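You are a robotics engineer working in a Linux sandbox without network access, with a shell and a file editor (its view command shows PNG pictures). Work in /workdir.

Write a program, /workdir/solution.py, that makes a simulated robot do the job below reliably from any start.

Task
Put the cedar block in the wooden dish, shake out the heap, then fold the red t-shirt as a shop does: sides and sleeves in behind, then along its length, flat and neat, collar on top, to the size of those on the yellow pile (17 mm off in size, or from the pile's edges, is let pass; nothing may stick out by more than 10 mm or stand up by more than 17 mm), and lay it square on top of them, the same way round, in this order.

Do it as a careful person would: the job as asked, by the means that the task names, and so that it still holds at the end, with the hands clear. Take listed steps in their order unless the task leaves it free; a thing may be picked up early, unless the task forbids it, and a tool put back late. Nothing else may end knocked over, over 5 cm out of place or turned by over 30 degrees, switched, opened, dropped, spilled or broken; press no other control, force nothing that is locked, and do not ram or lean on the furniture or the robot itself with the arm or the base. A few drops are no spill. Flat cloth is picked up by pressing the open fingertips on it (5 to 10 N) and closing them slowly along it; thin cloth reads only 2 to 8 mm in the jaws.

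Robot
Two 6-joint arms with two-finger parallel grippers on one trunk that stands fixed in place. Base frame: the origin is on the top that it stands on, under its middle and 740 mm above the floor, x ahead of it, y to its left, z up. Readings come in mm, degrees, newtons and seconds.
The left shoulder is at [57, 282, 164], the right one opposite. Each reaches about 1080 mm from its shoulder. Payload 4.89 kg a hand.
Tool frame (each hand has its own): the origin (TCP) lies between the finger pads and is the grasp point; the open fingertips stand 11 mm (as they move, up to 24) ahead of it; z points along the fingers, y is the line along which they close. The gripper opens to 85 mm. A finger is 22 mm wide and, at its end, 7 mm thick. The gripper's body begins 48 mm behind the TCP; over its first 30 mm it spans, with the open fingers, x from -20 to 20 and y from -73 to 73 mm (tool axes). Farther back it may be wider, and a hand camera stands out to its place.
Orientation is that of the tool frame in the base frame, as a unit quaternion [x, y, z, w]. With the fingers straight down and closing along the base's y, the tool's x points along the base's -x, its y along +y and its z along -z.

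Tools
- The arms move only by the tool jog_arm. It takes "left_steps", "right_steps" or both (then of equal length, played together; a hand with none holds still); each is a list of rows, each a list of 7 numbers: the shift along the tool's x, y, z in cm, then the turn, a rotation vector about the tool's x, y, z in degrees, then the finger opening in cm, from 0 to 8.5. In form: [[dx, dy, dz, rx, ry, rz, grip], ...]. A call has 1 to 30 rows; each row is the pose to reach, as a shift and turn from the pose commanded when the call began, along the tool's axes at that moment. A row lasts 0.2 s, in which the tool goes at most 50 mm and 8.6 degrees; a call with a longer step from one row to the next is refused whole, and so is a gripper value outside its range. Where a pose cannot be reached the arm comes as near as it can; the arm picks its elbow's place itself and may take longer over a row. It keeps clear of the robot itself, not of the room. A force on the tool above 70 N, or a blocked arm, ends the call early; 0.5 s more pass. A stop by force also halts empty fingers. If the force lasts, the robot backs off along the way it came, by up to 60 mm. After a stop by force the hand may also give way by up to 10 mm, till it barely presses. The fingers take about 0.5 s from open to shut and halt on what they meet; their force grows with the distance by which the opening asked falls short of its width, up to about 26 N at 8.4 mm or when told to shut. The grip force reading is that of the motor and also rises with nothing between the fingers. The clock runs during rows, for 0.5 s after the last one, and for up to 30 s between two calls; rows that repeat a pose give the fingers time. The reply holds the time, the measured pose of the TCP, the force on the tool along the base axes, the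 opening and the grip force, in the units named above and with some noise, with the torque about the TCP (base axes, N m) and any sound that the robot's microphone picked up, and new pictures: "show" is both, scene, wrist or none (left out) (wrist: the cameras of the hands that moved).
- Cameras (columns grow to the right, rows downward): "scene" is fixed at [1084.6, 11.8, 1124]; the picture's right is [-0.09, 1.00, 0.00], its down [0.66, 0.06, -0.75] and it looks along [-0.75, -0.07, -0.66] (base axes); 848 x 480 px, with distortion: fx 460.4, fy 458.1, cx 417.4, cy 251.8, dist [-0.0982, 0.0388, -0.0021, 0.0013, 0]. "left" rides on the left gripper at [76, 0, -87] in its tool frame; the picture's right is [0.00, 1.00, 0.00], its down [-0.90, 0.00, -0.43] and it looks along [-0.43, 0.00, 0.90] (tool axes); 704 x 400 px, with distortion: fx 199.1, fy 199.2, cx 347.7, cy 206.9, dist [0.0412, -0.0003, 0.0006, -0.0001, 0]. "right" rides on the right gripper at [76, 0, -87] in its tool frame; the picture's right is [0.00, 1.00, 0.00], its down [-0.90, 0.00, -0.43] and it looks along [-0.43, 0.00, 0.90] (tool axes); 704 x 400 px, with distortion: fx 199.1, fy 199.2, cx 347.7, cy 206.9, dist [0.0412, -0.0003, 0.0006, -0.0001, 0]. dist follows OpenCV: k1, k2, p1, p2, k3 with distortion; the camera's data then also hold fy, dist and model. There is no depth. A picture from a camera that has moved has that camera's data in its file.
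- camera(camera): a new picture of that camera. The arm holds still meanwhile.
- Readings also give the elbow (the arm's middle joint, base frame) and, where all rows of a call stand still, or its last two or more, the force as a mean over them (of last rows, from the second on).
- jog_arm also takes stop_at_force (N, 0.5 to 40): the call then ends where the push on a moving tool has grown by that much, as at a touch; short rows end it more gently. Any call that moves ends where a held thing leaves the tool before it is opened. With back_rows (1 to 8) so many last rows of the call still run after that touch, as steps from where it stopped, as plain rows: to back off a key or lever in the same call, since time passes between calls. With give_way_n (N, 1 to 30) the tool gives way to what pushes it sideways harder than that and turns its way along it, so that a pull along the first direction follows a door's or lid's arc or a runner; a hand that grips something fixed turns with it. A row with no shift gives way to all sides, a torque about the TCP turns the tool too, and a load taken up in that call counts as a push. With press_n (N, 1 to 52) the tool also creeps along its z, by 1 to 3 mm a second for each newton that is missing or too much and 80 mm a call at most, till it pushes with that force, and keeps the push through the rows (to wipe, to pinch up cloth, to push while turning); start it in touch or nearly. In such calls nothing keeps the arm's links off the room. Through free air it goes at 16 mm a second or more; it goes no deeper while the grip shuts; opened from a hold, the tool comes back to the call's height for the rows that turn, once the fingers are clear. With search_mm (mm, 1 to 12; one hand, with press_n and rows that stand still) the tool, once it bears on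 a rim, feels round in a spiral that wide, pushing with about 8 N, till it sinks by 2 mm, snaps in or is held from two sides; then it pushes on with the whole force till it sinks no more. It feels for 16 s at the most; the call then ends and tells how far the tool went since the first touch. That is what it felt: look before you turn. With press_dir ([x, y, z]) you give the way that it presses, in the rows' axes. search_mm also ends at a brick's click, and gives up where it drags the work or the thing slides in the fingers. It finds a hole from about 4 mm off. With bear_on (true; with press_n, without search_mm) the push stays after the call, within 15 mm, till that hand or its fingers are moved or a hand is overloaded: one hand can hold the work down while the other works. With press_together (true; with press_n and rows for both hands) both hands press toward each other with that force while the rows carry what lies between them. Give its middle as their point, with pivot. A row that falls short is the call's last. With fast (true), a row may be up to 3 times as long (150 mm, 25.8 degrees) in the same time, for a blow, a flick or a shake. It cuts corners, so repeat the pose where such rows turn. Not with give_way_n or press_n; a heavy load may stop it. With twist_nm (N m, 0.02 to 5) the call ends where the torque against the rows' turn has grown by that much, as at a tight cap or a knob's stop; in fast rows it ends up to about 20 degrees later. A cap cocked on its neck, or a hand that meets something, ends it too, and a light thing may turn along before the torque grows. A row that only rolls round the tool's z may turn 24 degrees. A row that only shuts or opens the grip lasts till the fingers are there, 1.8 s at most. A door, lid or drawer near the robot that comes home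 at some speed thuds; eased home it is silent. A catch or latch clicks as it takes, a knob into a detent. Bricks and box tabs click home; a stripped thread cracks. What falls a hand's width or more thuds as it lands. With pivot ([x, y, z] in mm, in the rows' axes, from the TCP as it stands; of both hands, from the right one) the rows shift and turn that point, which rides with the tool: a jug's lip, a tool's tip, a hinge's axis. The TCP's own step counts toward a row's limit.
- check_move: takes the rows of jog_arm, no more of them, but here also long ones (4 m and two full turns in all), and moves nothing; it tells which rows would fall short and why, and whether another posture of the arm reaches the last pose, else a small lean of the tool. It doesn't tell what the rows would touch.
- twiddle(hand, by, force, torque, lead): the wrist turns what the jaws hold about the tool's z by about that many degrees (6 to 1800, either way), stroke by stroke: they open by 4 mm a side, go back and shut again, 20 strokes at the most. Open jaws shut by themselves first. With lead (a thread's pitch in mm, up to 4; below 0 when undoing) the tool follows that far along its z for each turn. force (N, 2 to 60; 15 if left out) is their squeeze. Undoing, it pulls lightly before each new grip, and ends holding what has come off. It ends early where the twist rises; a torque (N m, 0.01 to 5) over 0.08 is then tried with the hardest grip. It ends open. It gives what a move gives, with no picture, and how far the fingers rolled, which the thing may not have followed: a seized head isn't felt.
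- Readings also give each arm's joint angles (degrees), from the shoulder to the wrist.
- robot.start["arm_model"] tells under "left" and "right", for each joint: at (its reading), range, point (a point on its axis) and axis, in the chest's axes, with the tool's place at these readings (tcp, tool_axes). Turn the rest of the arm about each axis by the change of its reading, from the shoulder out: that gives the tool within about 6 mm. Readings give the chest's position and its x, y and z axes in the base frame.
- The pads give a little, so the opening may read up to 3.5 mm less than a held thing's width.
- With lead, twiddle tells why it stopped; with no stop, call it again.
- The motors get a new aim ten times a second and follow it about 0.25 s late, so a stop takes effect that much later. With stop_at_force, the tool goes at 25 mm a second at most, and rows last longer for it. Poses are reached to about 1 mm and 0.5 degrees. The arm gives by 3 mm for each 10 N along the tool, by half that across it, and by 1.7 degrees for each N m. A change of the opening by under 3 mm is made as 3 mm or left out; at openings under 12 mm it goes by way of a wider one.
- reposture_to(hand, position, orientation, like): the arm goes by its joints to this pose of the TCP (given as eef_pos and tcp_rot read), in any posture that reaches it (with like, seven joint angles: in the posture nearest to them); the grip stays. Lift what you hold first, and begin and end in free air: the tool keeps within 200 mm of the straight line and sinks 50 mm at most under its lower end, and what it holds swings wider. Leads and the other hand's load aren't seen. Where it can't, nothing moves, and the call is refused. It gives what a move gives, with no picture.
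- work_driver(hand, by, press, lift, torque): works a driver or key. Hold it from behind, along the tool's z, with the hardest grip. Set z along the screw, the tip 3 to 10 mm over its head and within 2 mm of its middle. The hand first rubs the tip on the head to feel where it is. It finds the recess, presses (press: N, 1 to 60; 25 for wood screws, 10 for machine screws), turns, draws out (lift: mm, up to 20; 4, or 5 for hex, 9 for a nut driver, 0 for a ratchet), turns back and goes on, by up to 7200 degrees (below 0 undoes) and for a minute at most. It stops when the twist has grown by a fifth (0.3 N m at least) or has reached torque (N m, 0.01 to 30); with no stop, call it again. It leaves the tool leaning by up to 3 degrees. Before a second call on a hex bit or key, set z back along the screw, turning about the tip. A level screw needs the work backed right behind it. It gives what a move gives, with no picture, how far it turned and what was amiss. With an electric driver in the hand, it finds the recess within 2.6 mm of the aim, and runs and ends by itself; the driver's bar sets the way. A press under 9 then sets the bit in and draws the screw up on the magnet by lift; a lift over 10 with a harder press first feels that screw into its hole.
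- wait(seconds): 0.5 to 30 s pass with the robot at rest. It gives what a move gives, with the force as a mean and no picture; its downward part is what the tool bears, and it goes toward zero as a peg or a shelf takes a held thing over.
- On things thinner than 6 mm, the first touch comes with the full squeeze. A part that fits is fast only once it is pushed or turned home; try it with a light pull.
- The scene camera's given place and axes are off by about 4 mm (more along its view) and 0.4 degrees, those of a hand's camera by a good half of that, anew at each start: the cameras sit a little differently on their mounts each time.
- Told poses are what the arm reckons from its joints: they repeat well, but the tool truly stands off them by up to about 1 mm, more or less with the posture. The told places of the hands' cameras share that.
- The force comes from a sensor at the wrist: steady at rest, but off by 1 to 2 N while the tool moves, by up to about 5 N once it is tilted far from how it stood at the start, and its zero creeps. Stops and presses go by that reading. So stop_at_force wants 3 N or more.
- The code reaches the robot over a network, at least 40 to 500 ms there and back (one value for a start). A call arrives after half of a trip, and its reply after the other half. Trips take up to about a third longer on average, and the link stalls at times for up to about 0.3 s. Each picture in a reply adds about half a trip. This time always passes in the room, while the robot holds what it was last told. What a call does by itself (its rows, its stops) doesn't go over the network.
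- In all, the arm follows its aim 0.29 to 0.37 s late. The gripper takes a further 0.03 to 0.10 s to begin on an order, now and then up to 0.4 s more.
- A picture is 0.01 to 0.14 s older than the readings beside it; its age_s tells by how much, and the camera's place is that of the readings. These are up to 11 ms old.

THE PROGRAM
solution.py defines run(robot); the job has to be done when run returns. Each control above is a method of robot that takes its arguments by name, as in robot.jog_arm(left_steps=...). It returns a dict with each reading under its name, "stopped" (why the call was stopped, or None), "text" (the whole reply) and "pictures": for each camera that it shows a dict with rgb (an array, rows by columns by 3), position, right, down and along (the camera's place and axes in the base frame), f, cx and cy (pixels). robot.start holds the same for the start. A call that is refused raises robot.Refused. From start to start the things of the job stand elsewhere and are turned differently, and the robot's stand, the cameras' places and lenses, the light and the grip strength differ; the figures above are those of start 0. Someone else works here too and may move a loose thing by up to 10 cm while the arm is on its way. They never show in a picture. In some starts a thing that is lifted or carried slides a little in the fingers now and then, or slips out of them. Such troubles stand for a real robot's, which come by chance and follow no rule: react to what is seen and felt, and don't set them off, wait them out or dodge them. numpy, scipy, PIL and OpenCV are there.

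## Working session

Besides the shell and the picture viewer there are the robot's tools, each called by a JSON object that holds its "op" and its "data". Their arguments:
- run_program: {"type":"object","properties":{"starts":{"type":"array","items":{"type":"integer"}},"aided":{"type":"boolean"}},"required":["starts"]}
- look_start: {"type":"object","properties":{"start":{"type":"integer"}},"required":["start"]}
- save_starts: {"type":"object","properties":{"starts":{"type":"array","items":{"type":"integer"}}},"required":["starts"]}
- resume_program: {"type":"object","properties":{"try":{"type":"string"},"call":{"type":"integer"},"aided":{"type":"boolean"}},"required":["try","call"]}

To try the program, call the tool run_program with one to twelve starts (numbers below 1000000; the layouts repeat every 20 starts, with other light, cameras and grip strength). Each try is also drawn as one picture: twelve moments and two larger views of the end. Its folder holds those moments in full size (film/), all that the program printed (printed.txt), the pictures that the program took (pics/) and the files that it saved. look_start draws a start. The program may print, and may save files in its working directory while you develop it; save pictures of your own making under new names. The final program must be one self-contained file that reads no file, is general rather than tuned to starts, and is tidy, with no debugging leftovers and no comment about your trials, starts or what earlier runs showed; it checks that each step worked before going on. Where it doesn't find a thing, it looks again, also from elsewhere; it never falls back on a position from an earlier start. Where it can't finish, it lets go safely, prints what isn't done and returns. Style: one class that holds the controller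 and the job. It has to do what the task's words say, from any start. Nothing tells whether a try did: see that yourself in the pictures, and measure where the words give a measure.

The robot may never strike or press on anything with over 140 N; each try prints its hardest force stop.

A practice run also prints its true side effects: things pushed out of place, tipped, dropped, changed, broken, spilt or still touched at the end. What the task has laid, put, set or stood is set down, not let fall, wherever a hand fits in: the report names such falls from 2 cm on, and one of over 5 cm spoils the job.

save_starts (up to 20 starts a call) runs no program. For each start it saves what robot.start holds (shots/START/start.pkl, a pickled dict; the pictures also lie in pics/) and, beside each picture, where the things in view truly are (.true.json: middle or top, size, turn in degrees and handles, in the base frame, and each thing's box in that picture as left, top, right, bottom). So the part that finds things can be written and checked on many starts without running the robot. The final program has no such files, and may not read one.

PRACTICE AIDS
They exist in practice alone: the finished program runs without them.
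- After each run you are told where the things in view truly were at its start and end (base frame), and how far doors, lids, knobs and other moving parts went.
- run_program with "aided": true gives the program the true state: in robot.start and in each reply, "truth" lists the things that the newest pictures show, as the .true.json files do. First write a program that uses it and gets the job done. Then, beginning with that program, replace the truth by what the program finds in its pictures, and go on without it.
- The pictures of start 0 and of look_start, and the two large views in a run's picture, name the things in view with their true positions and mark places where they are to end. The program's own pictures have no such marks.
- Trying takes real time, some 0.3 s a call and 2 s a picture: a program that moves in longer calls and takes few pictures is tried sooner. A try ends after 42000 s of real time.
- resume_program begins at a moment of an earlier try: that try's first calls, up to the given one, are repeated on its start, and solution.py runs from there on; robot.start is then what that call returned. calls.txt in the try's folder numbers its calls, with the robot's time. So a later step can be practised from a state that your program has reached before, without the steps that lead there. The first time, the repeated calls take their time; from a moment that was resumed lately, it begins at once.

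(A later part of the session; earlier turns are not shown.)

```bash
cd /workdir; ls; ls src dev runs; cat src/a_head.py
```

```text
dev
pics
runs
shots
solution.py
src
start0
dev:
base.py
cam.py
dry.py
e1.py
kin.py
lay.py
show.py
vis.py

runs:
002_start0
003_start0
004_start0
005_start0
006_start0
006_start2
006_start5
007_start5
008_start5
009_start5
010_start5
011_start5
012_start5
013_start0
013_start1
013_start10
013_start13
013_start14
013_start15
013_start18
013_start19
013_start3
013_start6
013_start7
013_start8

src:
a_head.py
b_see.py
"""Put the block in the dish, shake out the red t-shirt, fold it and lay it on the yellow pile.

Lengths are in mm and angles in degrees, in the base frame. A hand's pose is seven numbers:
the place of the fingertips (x, y, z), the yaw of the tool (the fingers close at right angles
to it), the lean of the wrist away from the upright (along x and y) and the finger opening.
"""
import cv2
import numpy as np
from scipy import ndimage
from scipy.spatial.transform import Rotation

HANDS = ("left", "right")


def vec(*numbers):
    return np.array(numbers, float)


def heading(angle):
    angle = np.radians(angle)
    return np.stack([np.cos(angle), np.sin(angle)], -1)


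def bearing(direction):
    return np.degrees(np.arctan2(direction[..., 1], direction[..., 0]))


def wrap(angle):
    return (angle + 180) % 360 - 180


def length(vector):
    return np.linalg.norm(vector, axis=-1)


def unit(vector):
    return vector / np.maximum(length(vector), 1e-9)[..., None]


def leftward(direction):
    return np.stack([-direction[..., 1], direction[..., 0]], -1)


def pose(place, height, yaw, opening=0.0, lean=(0.0, 0.0)):
    return vec(place[0], place[1], height, yaw, lean[0], lean[1], opening)


def along(corners, step):
    """Points spread evenly along a chain of corners."""
    points = []
    for a, b in zip(corners, corners[1:]):
        count = max(1, round(length(b - a) / step))
        points += [a + (b - a) * (k + 0.5) / count for k in range(count)]
    return np.array(points)


# ---------------------------------------------------------------------------- the arms

SHOULDER = vec(60, -420, 164)
JOINT_RANGE = np.array([[-170, 170], [-95, 112], [2, 158], [-66, 273], [15, 165], [-175, 175]])
# Each link is a row of balls between two points of the arm: first, last, radius, count.
LINKS = {"foot": (0, 1, 72, 2), "shoulder": (1, 2, 78, 3), "upper arm": (2, 3, 56, 7),
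         "elbow": (3, 4, 70, 3), "forearm": (4, 5, 45, 8), "wrist": (5, 6, 50, 3),
         "knuckle": (6, 7, 44, 3), "hand": (7, 8, 40, 5), "camera": (9, 9, 26, 1),
         "fingers": (10, 11, 26, 2)}
BALL_MIX = np.array([np.eye(12)[a] * (1 - f) + np.eye(12)[b] * f
                     for a, b, _, count in LINKS.values() for f in np.linspace(0, 1, count)])
BALL_LINK = np.array([k for k, link in enumerate(LINKS.values()) for _ in range(link[3])])
BALL_RADIUS = np.array([link[2] for link in LINKS.values()], float)[BALL_LINK]
LEANS = np.array([(x, y) for x in range(-56, 57, 8) for y in range(-56, 57, 8) if np.hypot(x, y) <= 57], float)


def finger_reach(opening):
    """How far the fingertips stand ahead of the TCP."""
    return 24 - 57 * (1 - np.sqrt(1 - ((opening / 2 - 5) / 57) ** 2))


def tilting(lean):
    lean = np.radians(lean)
    return Rotation.from_rotvec(np.stack([-lean[..., 1], lean[..., 0], 0 * lean[..., 0]], -1)).as_matrix()


def tool_frames(poses):
    """TCP places and tool axes (as columns) of a list of poses."""
    upright = np.zeros((len(poses), 3, 3))
    upright[:, :2, 0] = -heading(poses[:, 3])
    upright[:, :2, 1] = heading(poses[:, 3] + 90)
    upright[:, 2, 2] = -1
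    axes = tilting(poses[:, 4:6]) @ upright
    return poses[:, :3] - axes[..., 2] * finger_reach(poses[:, 6:]), axes


def arm_shape(hand, poses):
    """Balls that cover the arm in its elbow-up posture, and the room left to its joints' ends."""
    def dot(a, b):
        return (a * b).sum(1)

    tcp, axes = tool_frames(poses)
    side = -1 if hand == "left" else 1
    mirror, up = vec(1, side, 1), vec(0, 0, 1)
    tool_x, tool_z = axes[..., 0] * mirror, axes[..., 2] * mirror
    wrist = tcp * mirror - 242 * tool_z
    radius = np.maximum(length((wrist - SHOULDER)[:, :2]), 1)
    pan = np.radians(bearing(wrist - SHOULDER)) - np.arcsin(np.minimum(134 / radius, 1))
    out = np.stack([np.cos(pan), np.sin(pan), 0 * pan], 1)
    inward = np.cross(up, out)
    knuckle = unit(np.cross(tool_z, inward))
    reach, rise = dot(wrist - 100 * knuckle - SHOULDER, out), (wrist - 100 * knuckle - SHOULDER)[:, 2]
    cosine = (reach ** 2 + rise ** 2 - 425 ** 2 - 392 ** 2) / (2 * 425 * 392)
    bend = np.arccos(np.clip(cosine, -1, 1))
    lift = np.arctan2(reach, rise) - np.arctan2(392 * np.sin(bend), 425 + 392 * np.cos(bend))
    joints = np.degrees(np.stack([
        pan, lift, bend, lift + bend + np.arctan2(knuckle[:, 2], dot(knuckle, out)),
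        np.arccos(np.clip(dot(tool_z, inward), -1, 1)),
        np.arctan2(dot(np.cross(tool_x, knuckle), tool_z), -dot(tool_x, knuckle))], 1))
    joints[:, 5] += 360 * np.round((joints[:, 0] - side * poses[:, 3] - joints[:, 5]) / 360)
    room = 5 * np.minimum(joints - JOINT_RANGE[:, 0], JOINT_RANGE[:, 1] - joints).min(1)
    room = np.minimum.reduce([room, radius - 160, (0.96 - cosine) * 300])
    shoulder = SHOULDER + 0 * out
    elbow = shoulder + 425 * (np.sin(lift)[:, None] * out + np.cos(lift)[:, None] * up)
    chain = [shoulder - 100 * up, shoulder, shoulder + 138 * inward, elbow + 138 * inward, elbow,
             shoulder + reach[:, None] * out + rise[:, None] * up, wrist - 100 * knuckle, wrist]
    on_tool = [(0, 0, -70), (76, 0, -87), (0, 42, -45), (0, -42, -45)]
    points = [p * mirror for p in chain] + [tcp + axes @ vec(*p) for p in on_tool]
    return (BALL_MIX @ np.stack(points, 1)).astype(np.float32), room


def ball_gap(balls, others, mine=slice(None), theirs=slice(None)):
    a, b = balls[..., mine, :], others[..., theirs, :]
    squares = (a * a).sum(-1)[..., None] + (b * b).sum(-1)[..., None, :] - 2 * a @ np.swapaxes(b, -1, -2)
    gaps = np.sqrt(np.maximum(squares, 0)) - (BALL_RADIUS[mine][:, None] + BALL_RADIUS[theirs]).astype(np.float32)
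    return gaps.min((-1, -2))


def arm_room(hand, poses, table_edge):
    """The arm's balls and their least distance from its own body, the mast, the top and the room.

    The bench stands between a wall on the left and a pillar on the right.
    """
    balls, room = arm_shape(hand, poses)
    x, y, z = np.moveaxis(balls, -1, 0)
    behind = min(table_edge - 625, 0)
    wall = np.hypot(np.maximum(x - behind + 65, 0), np.maximum(477 - y, 0))
    pillar = np.hypot(np.maximum(x - behind - 70, 0), np.maximum(y + 532, 0))
    mast = np.minimum(np.hypot(x + 7 + 0.165 * z, y) - 24, length(balls - vec(15, -35, 125)) - 45)
    moving = BALL_LINK >= 2
    gaps = [(np.minimum.reduce([wall, pillar, mast]) - BALL_RADIUS)[:, moving].min(1),
            (z - BALL_RADIUS)[:, moving & (BALL_LINK <= 6)].min(1) - 45,
            ball_gap(balls, balls, BALL_LINK >= 6, BALL_LINK <= 2) - 10, room]
    return balls, np.minimum.reduce(gaps)


def best_leans(hand, path, fixed, others, table_edge):
    """Lean the wrist along a path of poses, as little as keeps the arm clear of everything."""
    options = np.repeat(path[:, None], len(LEANS), 1)
    options[..., 4:6] += LEANS
    balls, room = arm_room(hand, options.reshape(-1, 7), table_edge)
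    balls = balls.reshape(len(path), len(LEANS), -1, 3)
    room = np.minimum(room.reshape(len(path), -1), ball_gap(balls, others[:, None]) - 8)
    lean = length(options[..., 4:6])
    cost = length(LEANS) ** 2 / 10 + np.maximum(16 - room, 0) ** 2 * 4 + np.maximum(lean - 50, 0) ** 2 * 20
    cost += 1e9 * (fixed[:, None] & (length(LEANS) > 0))
    change = length(LEANS[:, None] - LEANS)
    change = np.where(change < 12, change ** 2 / 3, 1e9)
    total, came_from = cost[0], []
    for row in cost[1:]:
        came_from.append((total + change).argmin(1))
        total = row + (total + change).min(1)
    picks = [total.argmin()]
    for previous in came_from[::-1]:
        picks.append(previous[picks[-1]])
    extra = LEANS[picks[::-1]]
    extra[~fixed] = ndimage.gaussian_filter1d(extra, 0.8, axis=0, mode="nearest")[~fixed]
    return path + np.pad(extra, ((0, 0), (4, 1)))
```

```bash
cd /workdir; cat src/b_see.py
```

```text
# ---------------------------------------------------------------------------- the pictures

CELL = 2.0
CORNER = vec(-200, -780)
GRID = np.stack(np.meshgrid(np.arange(CORNER[0], 780, CELL), np.arange(CORNER[1], 560, CELL), indexing="ij"), -1)


def plan_view(picture, height):
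    """A picture as seen from straight above on a level plane.

    Gives redness, yellowness and brightness, each relative to the bare top, and where it saw.
    """
    rays = np.dstack([GRID, np.full(GRID.shape[:2], float(height))]) - picture["position"]
    depth = np.maximum(rays @ picture["along"], 1e-3)
    x, y = rays @ picture["right"] / depth, rays @ picture["down"] / depth
    k1, k2, p1, p2, k3 = picture["dist"]
    r2 = np.minimum(x * x + y * y, 6)
    gain = 1 + k1 * r2 + k2 * r2 ** 2 + k3 * r2 ** 3
    column = picture["cx"] + picture["f"] * (x * gain + 2 * p1 * x * y + p2 * (r2 + 2 * x * x))
    row = picture["cy"] + picture["fy"] * (y * gain + p1 * (r2 + 2 * y * y) + 2 * p2 * x * y)
    rgb = np.asarray(picture["rgb"])
    seen = (r2 < 6) & (column > 2) & (column < rgb.shape[1] - 3) & (row > 3) & (row < 0.75 * rgb.shape[0])
    column, row = (np.where(seen, a, -9).astype(np.float32) for a in (column, row))
    image = cv2.remap(rgb, column, row, cv2.INTER_LINEAR).astype(np.float32)
    logs = np.log(image + 6)
    colour = np.dstack([logs[..., 0] - logs[..., 1], logs[..., 1] - logs[..., 2], logs.mean(-1)])
    wood = colour[seen & (GRID[..., 0] < 650) & (abs(GRID[..., 1] + 100) < 550)]
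    wood = wood[wood[:, 2] > np.percentile(wood[:, 2], 90) - 0.45]
    return colour - np.median(wood, 0), seen & (colour[..., 2] > np.median(wood[:, 2]) - 1.7)


def cells(points):
    return (np.asarray(points, float) - CORNER) / CELL


def sample(field, points):
    return ndimage.map_coordinates(field.astype(np.float32, copy=False), np.moveaxis(cells(points), -1, 0),
                                   order=1, mode="nearest")


def painted(outline):
    image = np.zeros(GRID.shape[:2], np.uint8)
    cv2.fillPoly(image, [np.round(cells(outline)[:, ::-1] * 8).astype(np.int32)], 1, shift=3)
    return image > 0


def depth_in(mask):
    """Distance from the mask's border: positive inside, negative outside."""
    inside, outside = (cv2.distanceTransform(m.astype(np.uint8), cv2.DIST_L2, 5) for m in (mask, ~mask))
    return np.where(mask, inside - 0.5, 0.5 - np.minimum(outside, 999)) * CELL


def patches(mask, least_area):
    """The connected parts of a mask with their holes filled, largest first."""
    mask = cv2.morphologyEx(mask.astype(np.uint8), cv2.MORPH_OPEN, np.ones((3, 3), np.uint8))
    count, labels, stats, _ = cv2.connectedComponentsWithStats(mask, connectivity=4)
    order = sorted(range(1, count), key=lambda k: -stats[k, cv2.CC_STAT_AREA])
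    return [painted(border(labels == k)) for k in order if stats[k, cv2.CC_STAT_AREA] * CELL ** 2 >= least_area]


def border(mask):
    """The mask's outline, running anticlockwise."""
    contours = cv2.findContours(mask.astype(np.uint8), cv2.RETR_EXTERNAL, cv2.CHAIN_APPROX_NONE)[0]
    points = CORNER + max(contours, key=len)[:, 0, ::-1] * CELL
    return points if cv2.contourArea(points.astype(np.float32), True) > 0 else points[::-1]


def rectangle(mask):
    """Middle, direction of the long side, length and width of the box round a mask."""
    middle, (a, b), angle = cv2.minAreaRect(GRID[mask].astype(np.float32))
    return vec(*middle), angle if a > b else angle + 90, max(a, b), min(a, b)


def front_edge(first, second):
    """The top ends where two views from different places no longer agree on its plane."""
    band = (GRID[0, :, 1] > -400) & (GRID[0, :, 1] < -20)
    grains, both = [], True
    for picture in (first, second):
        colour, seen = plan_view(picture, 0)
        grain = ndimage.gaussian_filter(colour[..., 2], (1, 3)) - ndimage.gaussian_filter(colour[..., 2], (4, 12))
        grains.append(grain[:, band])
        both = both & ndimage.binary_erosion(seen, iterations=6)[:, band]
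    a, b = (g * both - (g * both).mean(1, keepdims=True) for g in grains)
    agreement = 2 * (a * b).sum(1) / ((a * a + b * b).sum(1) + 1e-9)
    usable = (GRID[:, 0, 0] > 330) & (both.mean(1) > 0.4)
    return GRID[np.argmax(np.cumsum((agreement - 0.6) * usable)), 0, 0]


# ---------------------------------------------------------------------------- the shirt's pattern

# Half of the flat shirt, as (up from the hem, out from the middle).
HEM, ARMPIT, CUFF_LOW, CUFF_TIP, SHOULDER_SEAM = vec(0, 148), vec(256, 148), vec(248, 184), vec(318, 241), vec(390, 136)
NECKLINE = np.array([(405, 94), (416, 64), (434, 51), (425, 0)], float)
FLIP = vec(1, -1)


def both_halves(points):
    return np.vstack([points, points[::-1] * FLIP])


SHIRT = both_halves(np.vstack([HEM, ARMPIT, CUFF_LOW, CUFF_TIP, SHOULDER_SEAM, NECKLINE]))
TRUNK = both_halves(np.vstack([HEM, ARMPIT, SHOULDER_SEAM, NECKLINE]))
TOP_EDGE = both_halves(along(np.vstack([SHOULDER_SEAM, NECKLINE]), 10))
HEM_EDGE = both_halves(along(np.vstack([vec(0, 0), HEM, vec(235, 148)]), 10))
TRUNK_EDGE = np.vstack([TOP_EDGE, HEM_EDGE])
FOLDED = both_halves(np.vstack([vec(205, 0), vec(205, 94), NECKLINE]))


def warp_terms(points):
    u, v = (points[..., 0] - 215) / 200, points[..., 1] / 200
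    return np.stack([u, v, u * v, u * u, v * v], -1)


def placed(fit, points):
    """Where points of the pattern lie, for a fit (x, y, heading in radians, ten terms of warp)."""
    points = np.asarray(points, float)
    local = points - vec(215, 0) + warp_terms(points) @ fit[3:].reshape(2, 5).T
    up = heading(np.degrees(fit[2]))
    return fit[:2] + local[..., :1] * up + local[..., 1:] * leftward(up)


def fit_edge(depth, edge, fit, give, known=None):
    """Slide, turn and slightly warp a part of the pattern's outline onto the border of a mask."""
    slope = np.gradient(ndimage.gaussian_filter(depth, 1), CELL)
    terms, fit = warp_terms(edge), fit.copy()
    for reach, stiffness in ((30, 120), (20, 40), (20, 20), (12, 8), (12, 4), (8, 2.4), (8, 1.6), (6, 1.2), (6, 1.2)):
        points = placed(fit, edge)
        miss = sample(depth, points)
        normal = np.stack([sample(s, points) for s in slope], -1)
        up = heading(np.degrees(fit[2]))
        jacobian = np.column_stack([normal, (normal * leftward(points - fit[:2])).sum(1) / 200,
                                    terms * (normal @ up)[:, None], terms * (normal @ leftward(up))[:, None]])
        weight = (1 if known is None else sample(known, points)) / (1 + (miss / reach) ** 2)
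        hold = np.r_[np.full(3, 0.01), np.full(10, stiffness / give)]
        step = np.linalg.solve(jacobian.T @ (jacobian * weight[:, None]) + np.diag(hold),
                               -jacobian.T @ (weight * miss) - hold * np.r_[0, 0, 0, fit[3:]])
        step[2] /= 200
        fit += step
    return fit


def match(depth, points, slack=8):
    return np.exp(-(sample(depth, points) / slack) ** 2).mean(-1)


def rigid(place, angle):
    return np.r_[place, np.radians(angle), np.zeros(10)]
```

```bash
cd /workdir; cat dev/base.py; cat dev/show.py; cat dev/lay.py; cat dev/dry.py
```

```text
import time
import numpy as np, cv2
from scipy.spatial.transform import Rotation as Rot, Slerp

HANDS=('left','right')
def down(yaw=0.,pitch=0.,roll=0.):
    """yaw about base z; pitch>0 leans the fingers toward the camera's side (camera looks straight down at 25)."""
    return Rot.from_euler('z',yaw,degrees=True)*Rot.from_euler('y',180+pitch,degrees=True)*Rot.from_euler('x',roll,degrees=True)
def A(*a): return np.array(a,float)

LIM=np.array([[-170,170],[-95,112],[2,164],[-66,273],[-170,170],[-175,175]])
def ik(h,p,R):
    """joint angles and (points, radii) of the arm; None when out of reach"""
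    m=A(1,-1 if h=='left' else 1,1); M=R.as_matrix(); z=M[:,2]*m; x=M[:,0]*m
    W=np.array(p)*m-242*z; B=A(60,-420,164); v=W-B; r=np.hypot(v[0],v[1])
    if r<140: return None
    j1=np.arctan2(v[1],v[0])-np.arcsin(134/r); d=A(np.cos(j1),np.sin(j1),0); n=A(-d[1],d[0],0)
    a=np.cross(z,n); sn=np.linalg.norm(a); a/=sn; j6=np.arctan2(sn,z@n)
    w=W-100*a-B; u,t=w@d,w[2]; c=(u*u+t*t-425**2-392**2)/(2*425*392)
    if abs(c)>1: return None
    j4=np.arccos(c); j2=np.arctan2(u,t)-np.arctan2(392*np.sin(j4),425+392*c)
    j5=j2+j4+np.arctan2(a[2],a@d); j7=np.arctan2(np.cross(-x,a)@(-z),-x@a)
    E=B+425*(np.sin(j2)*d+A(0,0,np.cos(j2))); W1=B+u*d+A(0,0,t)
    return np.degrees([j1,j2,j4,j5,j6,j7]),dict(elbow=E*m,elbow_in=(E+138*n)*m,w1=W1*m,w2=(W-100*a)*m,w3=W*m,tcp=np.array(p),cam=np.array(p)+M@[76,0,-87])
def clearance(h,p,R):
    k=ik(h,p,R)
    if k is None: return -999,'reach'
    q,P=k; out=[(min((q-LIM[:,0]).min(),(LIM[:,1]-q).min())*5,'joint')]
    pts=[(P['elbow'],78),(P['elbow_in'],70),(P['w1'],60),(P['w2'],55),(P['w3'],55),(P['cam'],30)]+[(P['elbow']+f*(P['w1']-P['elbow']),45) for f in(.25,.5,.75)]+[(P['w3']+f*(P['tcp']-P['w3']),50) for f in(.3,.55,.75)]
    for c,r in pts:
        out.append((np.hypot(max(c[0]+65,0),max(485-c[1],0))-r,'wall'))
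        out.append((np.hypot(max(c[0]-70,0),max(c[1]+540,0))-r,'pillar'))
        out.append((np.hypot(c[0]+7+.165*c[2],c[1])-22-r,'pole'))
    for c,r in pts[:5]: out.append((c[2]-r,'table'))
    return min(out)
def leaned(h,p,R,deg):
    if not deg: return R
    az=np.arctan2(p[1]-(420 if h=='left' else -420),p[0]-60)+np.radians(25 if h=='left' else -25)
    return Rot.from_rotvec(np.radians(deg)*A(-np.sin(az),np.cos(az),0))*R
def need(h,p,R,room=12):
    for l in [0]+[x*sg for x in range(2,50,2) for sg in (1,-1)]:
        if clearance(h,p,leaned(h,p,R,l))[0]>=room: return l
    return 0
_f=open('log.txt','w') if __name__!='base' else None
def note(*a): print(*a,file=_f,flush=True)
class Base:
    def __init__(s,robot):
        s.robot=robot; s.last=robot.start; s.cmd={}; s.grip={}; s.t0=time.time()
        for h in HANDS:
            s.sync(h); s.grip[h]=85. if s.last[h+'_opening']>80 else (0. if s.last[h+'_finger_force']>8 else s.last[h+'_opening'])
    def sync(s,h):
        s.cmd[h]=(np.array(s.last[h+'_eef_pos'],float),Rot.from_quat(s.last[h+'_tcp_rot']))
    def pos(s,h): return np.array(s.last[h+'_eef_pos'],float)
    def log(s,m=''):
        r=s.last
        note(f"[t={r['time_s']:.1f}] {m} {'STOP' if r['stopped'] else ''}",*[f"| {h[0]} {np.round(r[h+'_eef_pos']).astype(int).tolist()} F{np.round(r[h+'_ft_force'],1).tolist()} o={r[h+'_opening']} g={r[h+'_finger_force']}" for h in HANDS])
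    def play(s,paths,**kw):
        n=max(len(p) for p in paths.values())
        paths={h:list(p)+[p[-1]]*(n-len(p)) for h,p in paths.items()}
        for h,p in paths.items():
            w=min(clearance(h,q,R)+(i,) for i,(q,R,g) in enumerate(p))
            if w[0]<0: raise RuntimeError(f'unsafe {h} {w} {p[w[2]][0]}')
        chunks=-(-n//30); size=-(-n//chunks)
        for i in range(0,n,size):
            a={}
            for h,p in paths.items():
                p0,R0=s.cmd[h]
                a[h+'_steps']=[[*(R0.inv().apply(q-p0)/10),*(R0.inv()*R).as_rotvec(degrees=True),g/10] for q,R,g in p[i:i+size]]
                a[h+'_steps']=[[float(v) for v in r] for r in a[h+'_steps']]
            s.last=s.robot.jog_arm(**a,**kw)
            for l in s.last['text'].split('\n'):
                if not l.startswith(('time_s','left_','right_','chest','left joints','right joints','picture','stops so','hardest')) and l.strip(): note('  TEXT',l[:300])
            for h,p in paths.items():
                q,R,g=p[min(i+size,n)-1]; s.cmd[h]=(np.array(q,float),R); s.grip[h]=g
                if s.last['stopped'] or 'press_n' in kw or np.linalg.norm(s.pos(h)-q)>8: s.sync(h)
            if s.last['stopped']:
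                return False
        return True
    def go(s,step=45.,fast=False,hold=0,turn=8.,**kw):
        """go(left=[(p,R,g),...], right=...) ; None keeps."""
        legs={h:kw.pop(h) for h in HANDS if h in kw}
        legs={h:(w if isinstance(w,list) else [w]) for h,w in legs.items()}
        m=max(len(w) for w in legs.values())
        cur={h:(*s.cmd[h],s.grip[h]) for h in legs}; paths={h:[] for h in legs}
        for k in range(m):
            tg={}
            for h,w in legs.items():
                t=tuple(w[k]) if k<len(w) else ()
                t=t+(None,)*(3-len(t))
                p=np.array(t[0],float) if t[0] is not None else cur[h][0]
                R=t[1] if t[1] is not None else cur[h][1]
                tg[h]=(p,leaned(h,p,R,need(h,p,R)),t[2] if t[2] is not None else cur[h][2])
            n=max(max(np.linalg.norm(tg[h][0]-cur[h][0])/step,np.degrees((cur[h][1].inv()*tg[h][1]).magnitude())/turn) for h in legs)
            n=max(1,int(np.ceil(n-1e-6)))
            while True:
                seg={}; ok=True
                for h in legs:
                    rv=(cur[h][1].inv()*tg[h][1]).as_rotvec(); f=np.arange(n+1)/n
                    P=[cur[h][0]+x*(tg[h][0]-cur[h][0]) for x in f]; Q=[cur[h][1]*Rot.from_rotvec(rv*x) for x in f]
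                    L=[0]+[need(h,p,R,5) for p,R in zip(P[1:-1],Q[1:-1])]+[0]
                    Q=[leaned(h,p,R,l) for p,R,l in zip(P,Q,L)]
                    ok&=max(np.degrees((a.inv()*b).magnitude()) for a,b in zip(Q,Q[1:]))<max(8.5,turn+.1)
                    seg[h]=[(p,R,cur[h][2]+x*(tg[h][2]-cur[h][2])) for p,R,x in zip(P,Q,f)][1:]
                if ok: break
                n+=1+n//5
                if n>80: raise RuntimeError('no path %s'%tg)
            for h in legs: paths[h]+=seg[h]
            cur=tg
        for h in legs: paths[h]+=[paths[h][-1]]*hold
        if fast: kw['fast']=True
        return s.play(paths,**kw)
    def snap(s,c):
        r=s.robot.camera(camera=c)
        if 'truth' in r:
            s.truth={t['name']:t for t in (r['truth']['things'] if isinstance(r['truth'],dict) else r['truth'])}
            t=s.truth.get('red t-shirt')
            if t: note('   truth',{k:t[k] for k in t if k not in('box','name','corners')})
        return r['pictures'][c]
    def view(s,h,at,dist,yaw,pitch=25.4):
        """tool pose from which the camera looks at a point from that distance"""
        R=down(yaw,pitch); al=R.apply([-0.429,0,0.903]); cam=np.array(at,float)-al*dist
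        return cam-R.apply([76,0,-87]),R
    def shirt(s,c='scene'):
        s.snap(c); t=s.truth['red t-shirt']
        return np.array(t['own_corners']+[t['neck'],t['centre']])
def ext(w):
    return 24-57*(1-np.sqrt(1-((w/2-5)/57)**2))

def pinch(s,pts,w=40,z=0,force=6):
    """pts: hand -> (xy, yaw)"""
    s.go(**{h:[(A(*p,max(z+70,min(s.cmd[h][0][2],200))),down(y),w),(A(*p,ext(w)+z+18),down(y))] for h,(p,y) in pts.items()})
    s.play({h:[(s.cmd[h][0],s.cmd[h][1],w)]*4 for h in pts},press_n=force); s.log('pressed')
    s.play({h:[(s.cmd[h][0],s.cmd[h][1],g) for g in np.linspace(w,0,6)] for h in pts},press_n=force); s.log('pinched')
def stretch(s,F=3,n=8,d=8):
    for k in range(n):
        l,r=s.cmd['left'][0],s.cmd['right'][0]; u=(l-r)/np.linalg.norm(l-r)
        f=(A(*s.last['right_ft_force'])-s.last['left_ft_force'])@u/2
        s.log('stretch %.0f %.1f'%(np.linalg.norm(l-r),f))
        if f>F: break
        s.go(left=(l+u*d,),right=(r-u*d,))
def close(s,hands,w,n=4,to=0):
    paths={}
    for h in hands:
        p,R=s.cmd[h]; z=R.apply([0,0,1])
        paths[h]=[(p-z*(ext(g)-ext(w)),R,g) for g in np.linspace(w,to,n+1)[1:]]
    s.play(paths)
def tip(p,R,w): return np.array(p,float)-R.apply([0,0,ext(w)])
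def dirv(a): return A(np.cos(np.radians(a)),np.sin(np.radians(a)),0)
def ang(v): return np.degrees(np.arctan2(v[1],v[0]))
def wrap(a): return (a+180)%360-180
def grab(s,pts,w=30,zt=0.5,above=60,n=3):
    """pts: hand -> (xyz, yaw); position-controlled pinch"""
    s.go(**{h:[(A(p[0],p[1],ext(w)+above),down(y),w)] for h,(p,y) in pts.items()})
    paths={}
    for h,(p,y) in pts.items():
        R=s.cmd[h][1]
        paths[h]=[(tip((p[0],p[1],z),R,w),R,w) for z in (above*.55,14,7,zt+2,zt,zt)]+[(tip((p[0],p[1],zt),R,g),R,g) for g in np.linspace(w,0,n+1)[1:]]
    s.play(paths); s.log('grab')
def T(p,z): return A(p[0],p[1],z+24)
def top(s,at,z=380):
    s.go(left=[(T(s.cmd['left'][0],130),),(A(520,330,300),down(0),85)],right=[(T(s.cmd['right'][0],130),),(A(at[0]+40,at[1],z),down(0,6),85)])
    return s.shirt('right')
def frame(K):
    o=(K[0]+K[1])/2; u=K[4]-o; u[2]=0; o[2]=0; u/=np.linalg.norm(u); return o,u,A(-u[1],u[0],0)
import sys,cv2,numpy as np,glob
# show.py out cols files...
def mont(ims,cols,out,w=None):
    H=max(i.shape[0] for i in ims); W=max(i.shape[1] for i in ims)
    ims=[np.pad(i,((0,H-i.shape[0]),(0,W-i.shape[1]),(0,0))) for i in ims]
    while len(ims)%cols: ims.append(np.zeros_like(ims[0]))
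    m=np.vstack([np.hstack(ims[k:k+cols]) for k in range(0,len(ims),cols)])
    if w and m.shape[1]>w: m=cv2.resize(m,None,fx=w/m.shape[1],fy=w/m.shape[1],interpolation=cv2.INTER_AREA)
    cv2.imwrite(out,m)
if __name__=='__main__':
    ims=[]
    for f in sys.argv[2:]:
        im=cv2.imread(f); cv2.putText(im,f.split('/')[-1][:-4],(5,15),0,.5,(255,0,0),2); ims.append(im)
    mont(ims,int(sys.argv[1]),'/workdir/pics/o.png',1700)
import json,numpy as np
def layouts():
    out=[]
    for k in range(20):
        T={}
        for c in('scene','left','right'):
            t=json.load(open(f'/workdir/shots/{k}/pics/000_{c}.true.json')); t=t['things'] if isinstance(t,dict) else t
            for x in t:
                p=x.get('centre',x.get('middle',x.get('top')))
                n=x['name']+('_top' if 'folded' in x['name'] and p[2]>20 else '')
                T[n]=x
        out.append(T)
    return out
# kinematic dry run of solution.py from the last state of a try
import sys,re,numpy as np,importlib.util,pickle,os
from scipy.spatial.transform import Rotation as Rot
class R:
    class Refused(Exception): pass
    def __init__(s,L,Rr,K):
        s.st={'time_s':0,'stopped':None,'text':'','pictures':{c:None for c in('left','right','scene')}}
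        for h,(p,q,g) in (('left',L),('right',Rr)):
            s.st.update({h+'_eef_pos':list(p),h+'_tcp_rot':list(q),h+'_opening':g,h+'_finger_force':0,h+'_ft_force':[0,0,0]})
        s.st['truth']=[{'name':'red t-shirt','own_corners':K[:4],'neck':K[4],'centre':K[4]}]
        s.start=dict(s.st)
    def camera(s,camera): return dict(s.st)
    def jog_arm(s,left_steps=None,right_steps=None,fast=False,**k):
        for h,rows in (('left',left_steps),('right',right_steps)):
            if not rows: continue
            a=np.array([[0]*7]+rows); m=3 if fast else 1
            assert np.linalg.norm(np.diff(a[:,:3],axis=0),axis=1).max()<=5*m
            Q=Rot.from_rotvec(a[:,3:6],degrees=True); assert np.degrees((Q[:-1].inv()*Q[1:]).magnitude()).max()<=8.6*m
            R0=Rot.from_quat(s.st[h+'_tcp_rot']); s.st[h+'_eef_pos']=list(s.st[h+'_eef_pos']+R0.apply(a[-1,:3]*10)); s.st[h+'_tcp_rot']=list((R0*Q[-1]).as_quat()); s.st[h+'_opening']=a[-1,6]*10
        s.st['time_s']+=.2*len(left_steps or right_steps)+.5
        return dict(s.st)
def dry(L,Rr,K):
    os.chdir('/tmp'); sp=importlib.util.spec_from_file_location('sol','/workdir/solution.py'); m=importlib.util.module_from_spec(sp); sp.loader.exec_module(m)
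    r=R(L,Rr,K); m.run(r); print('dry ok',r.st['time_s'])
```

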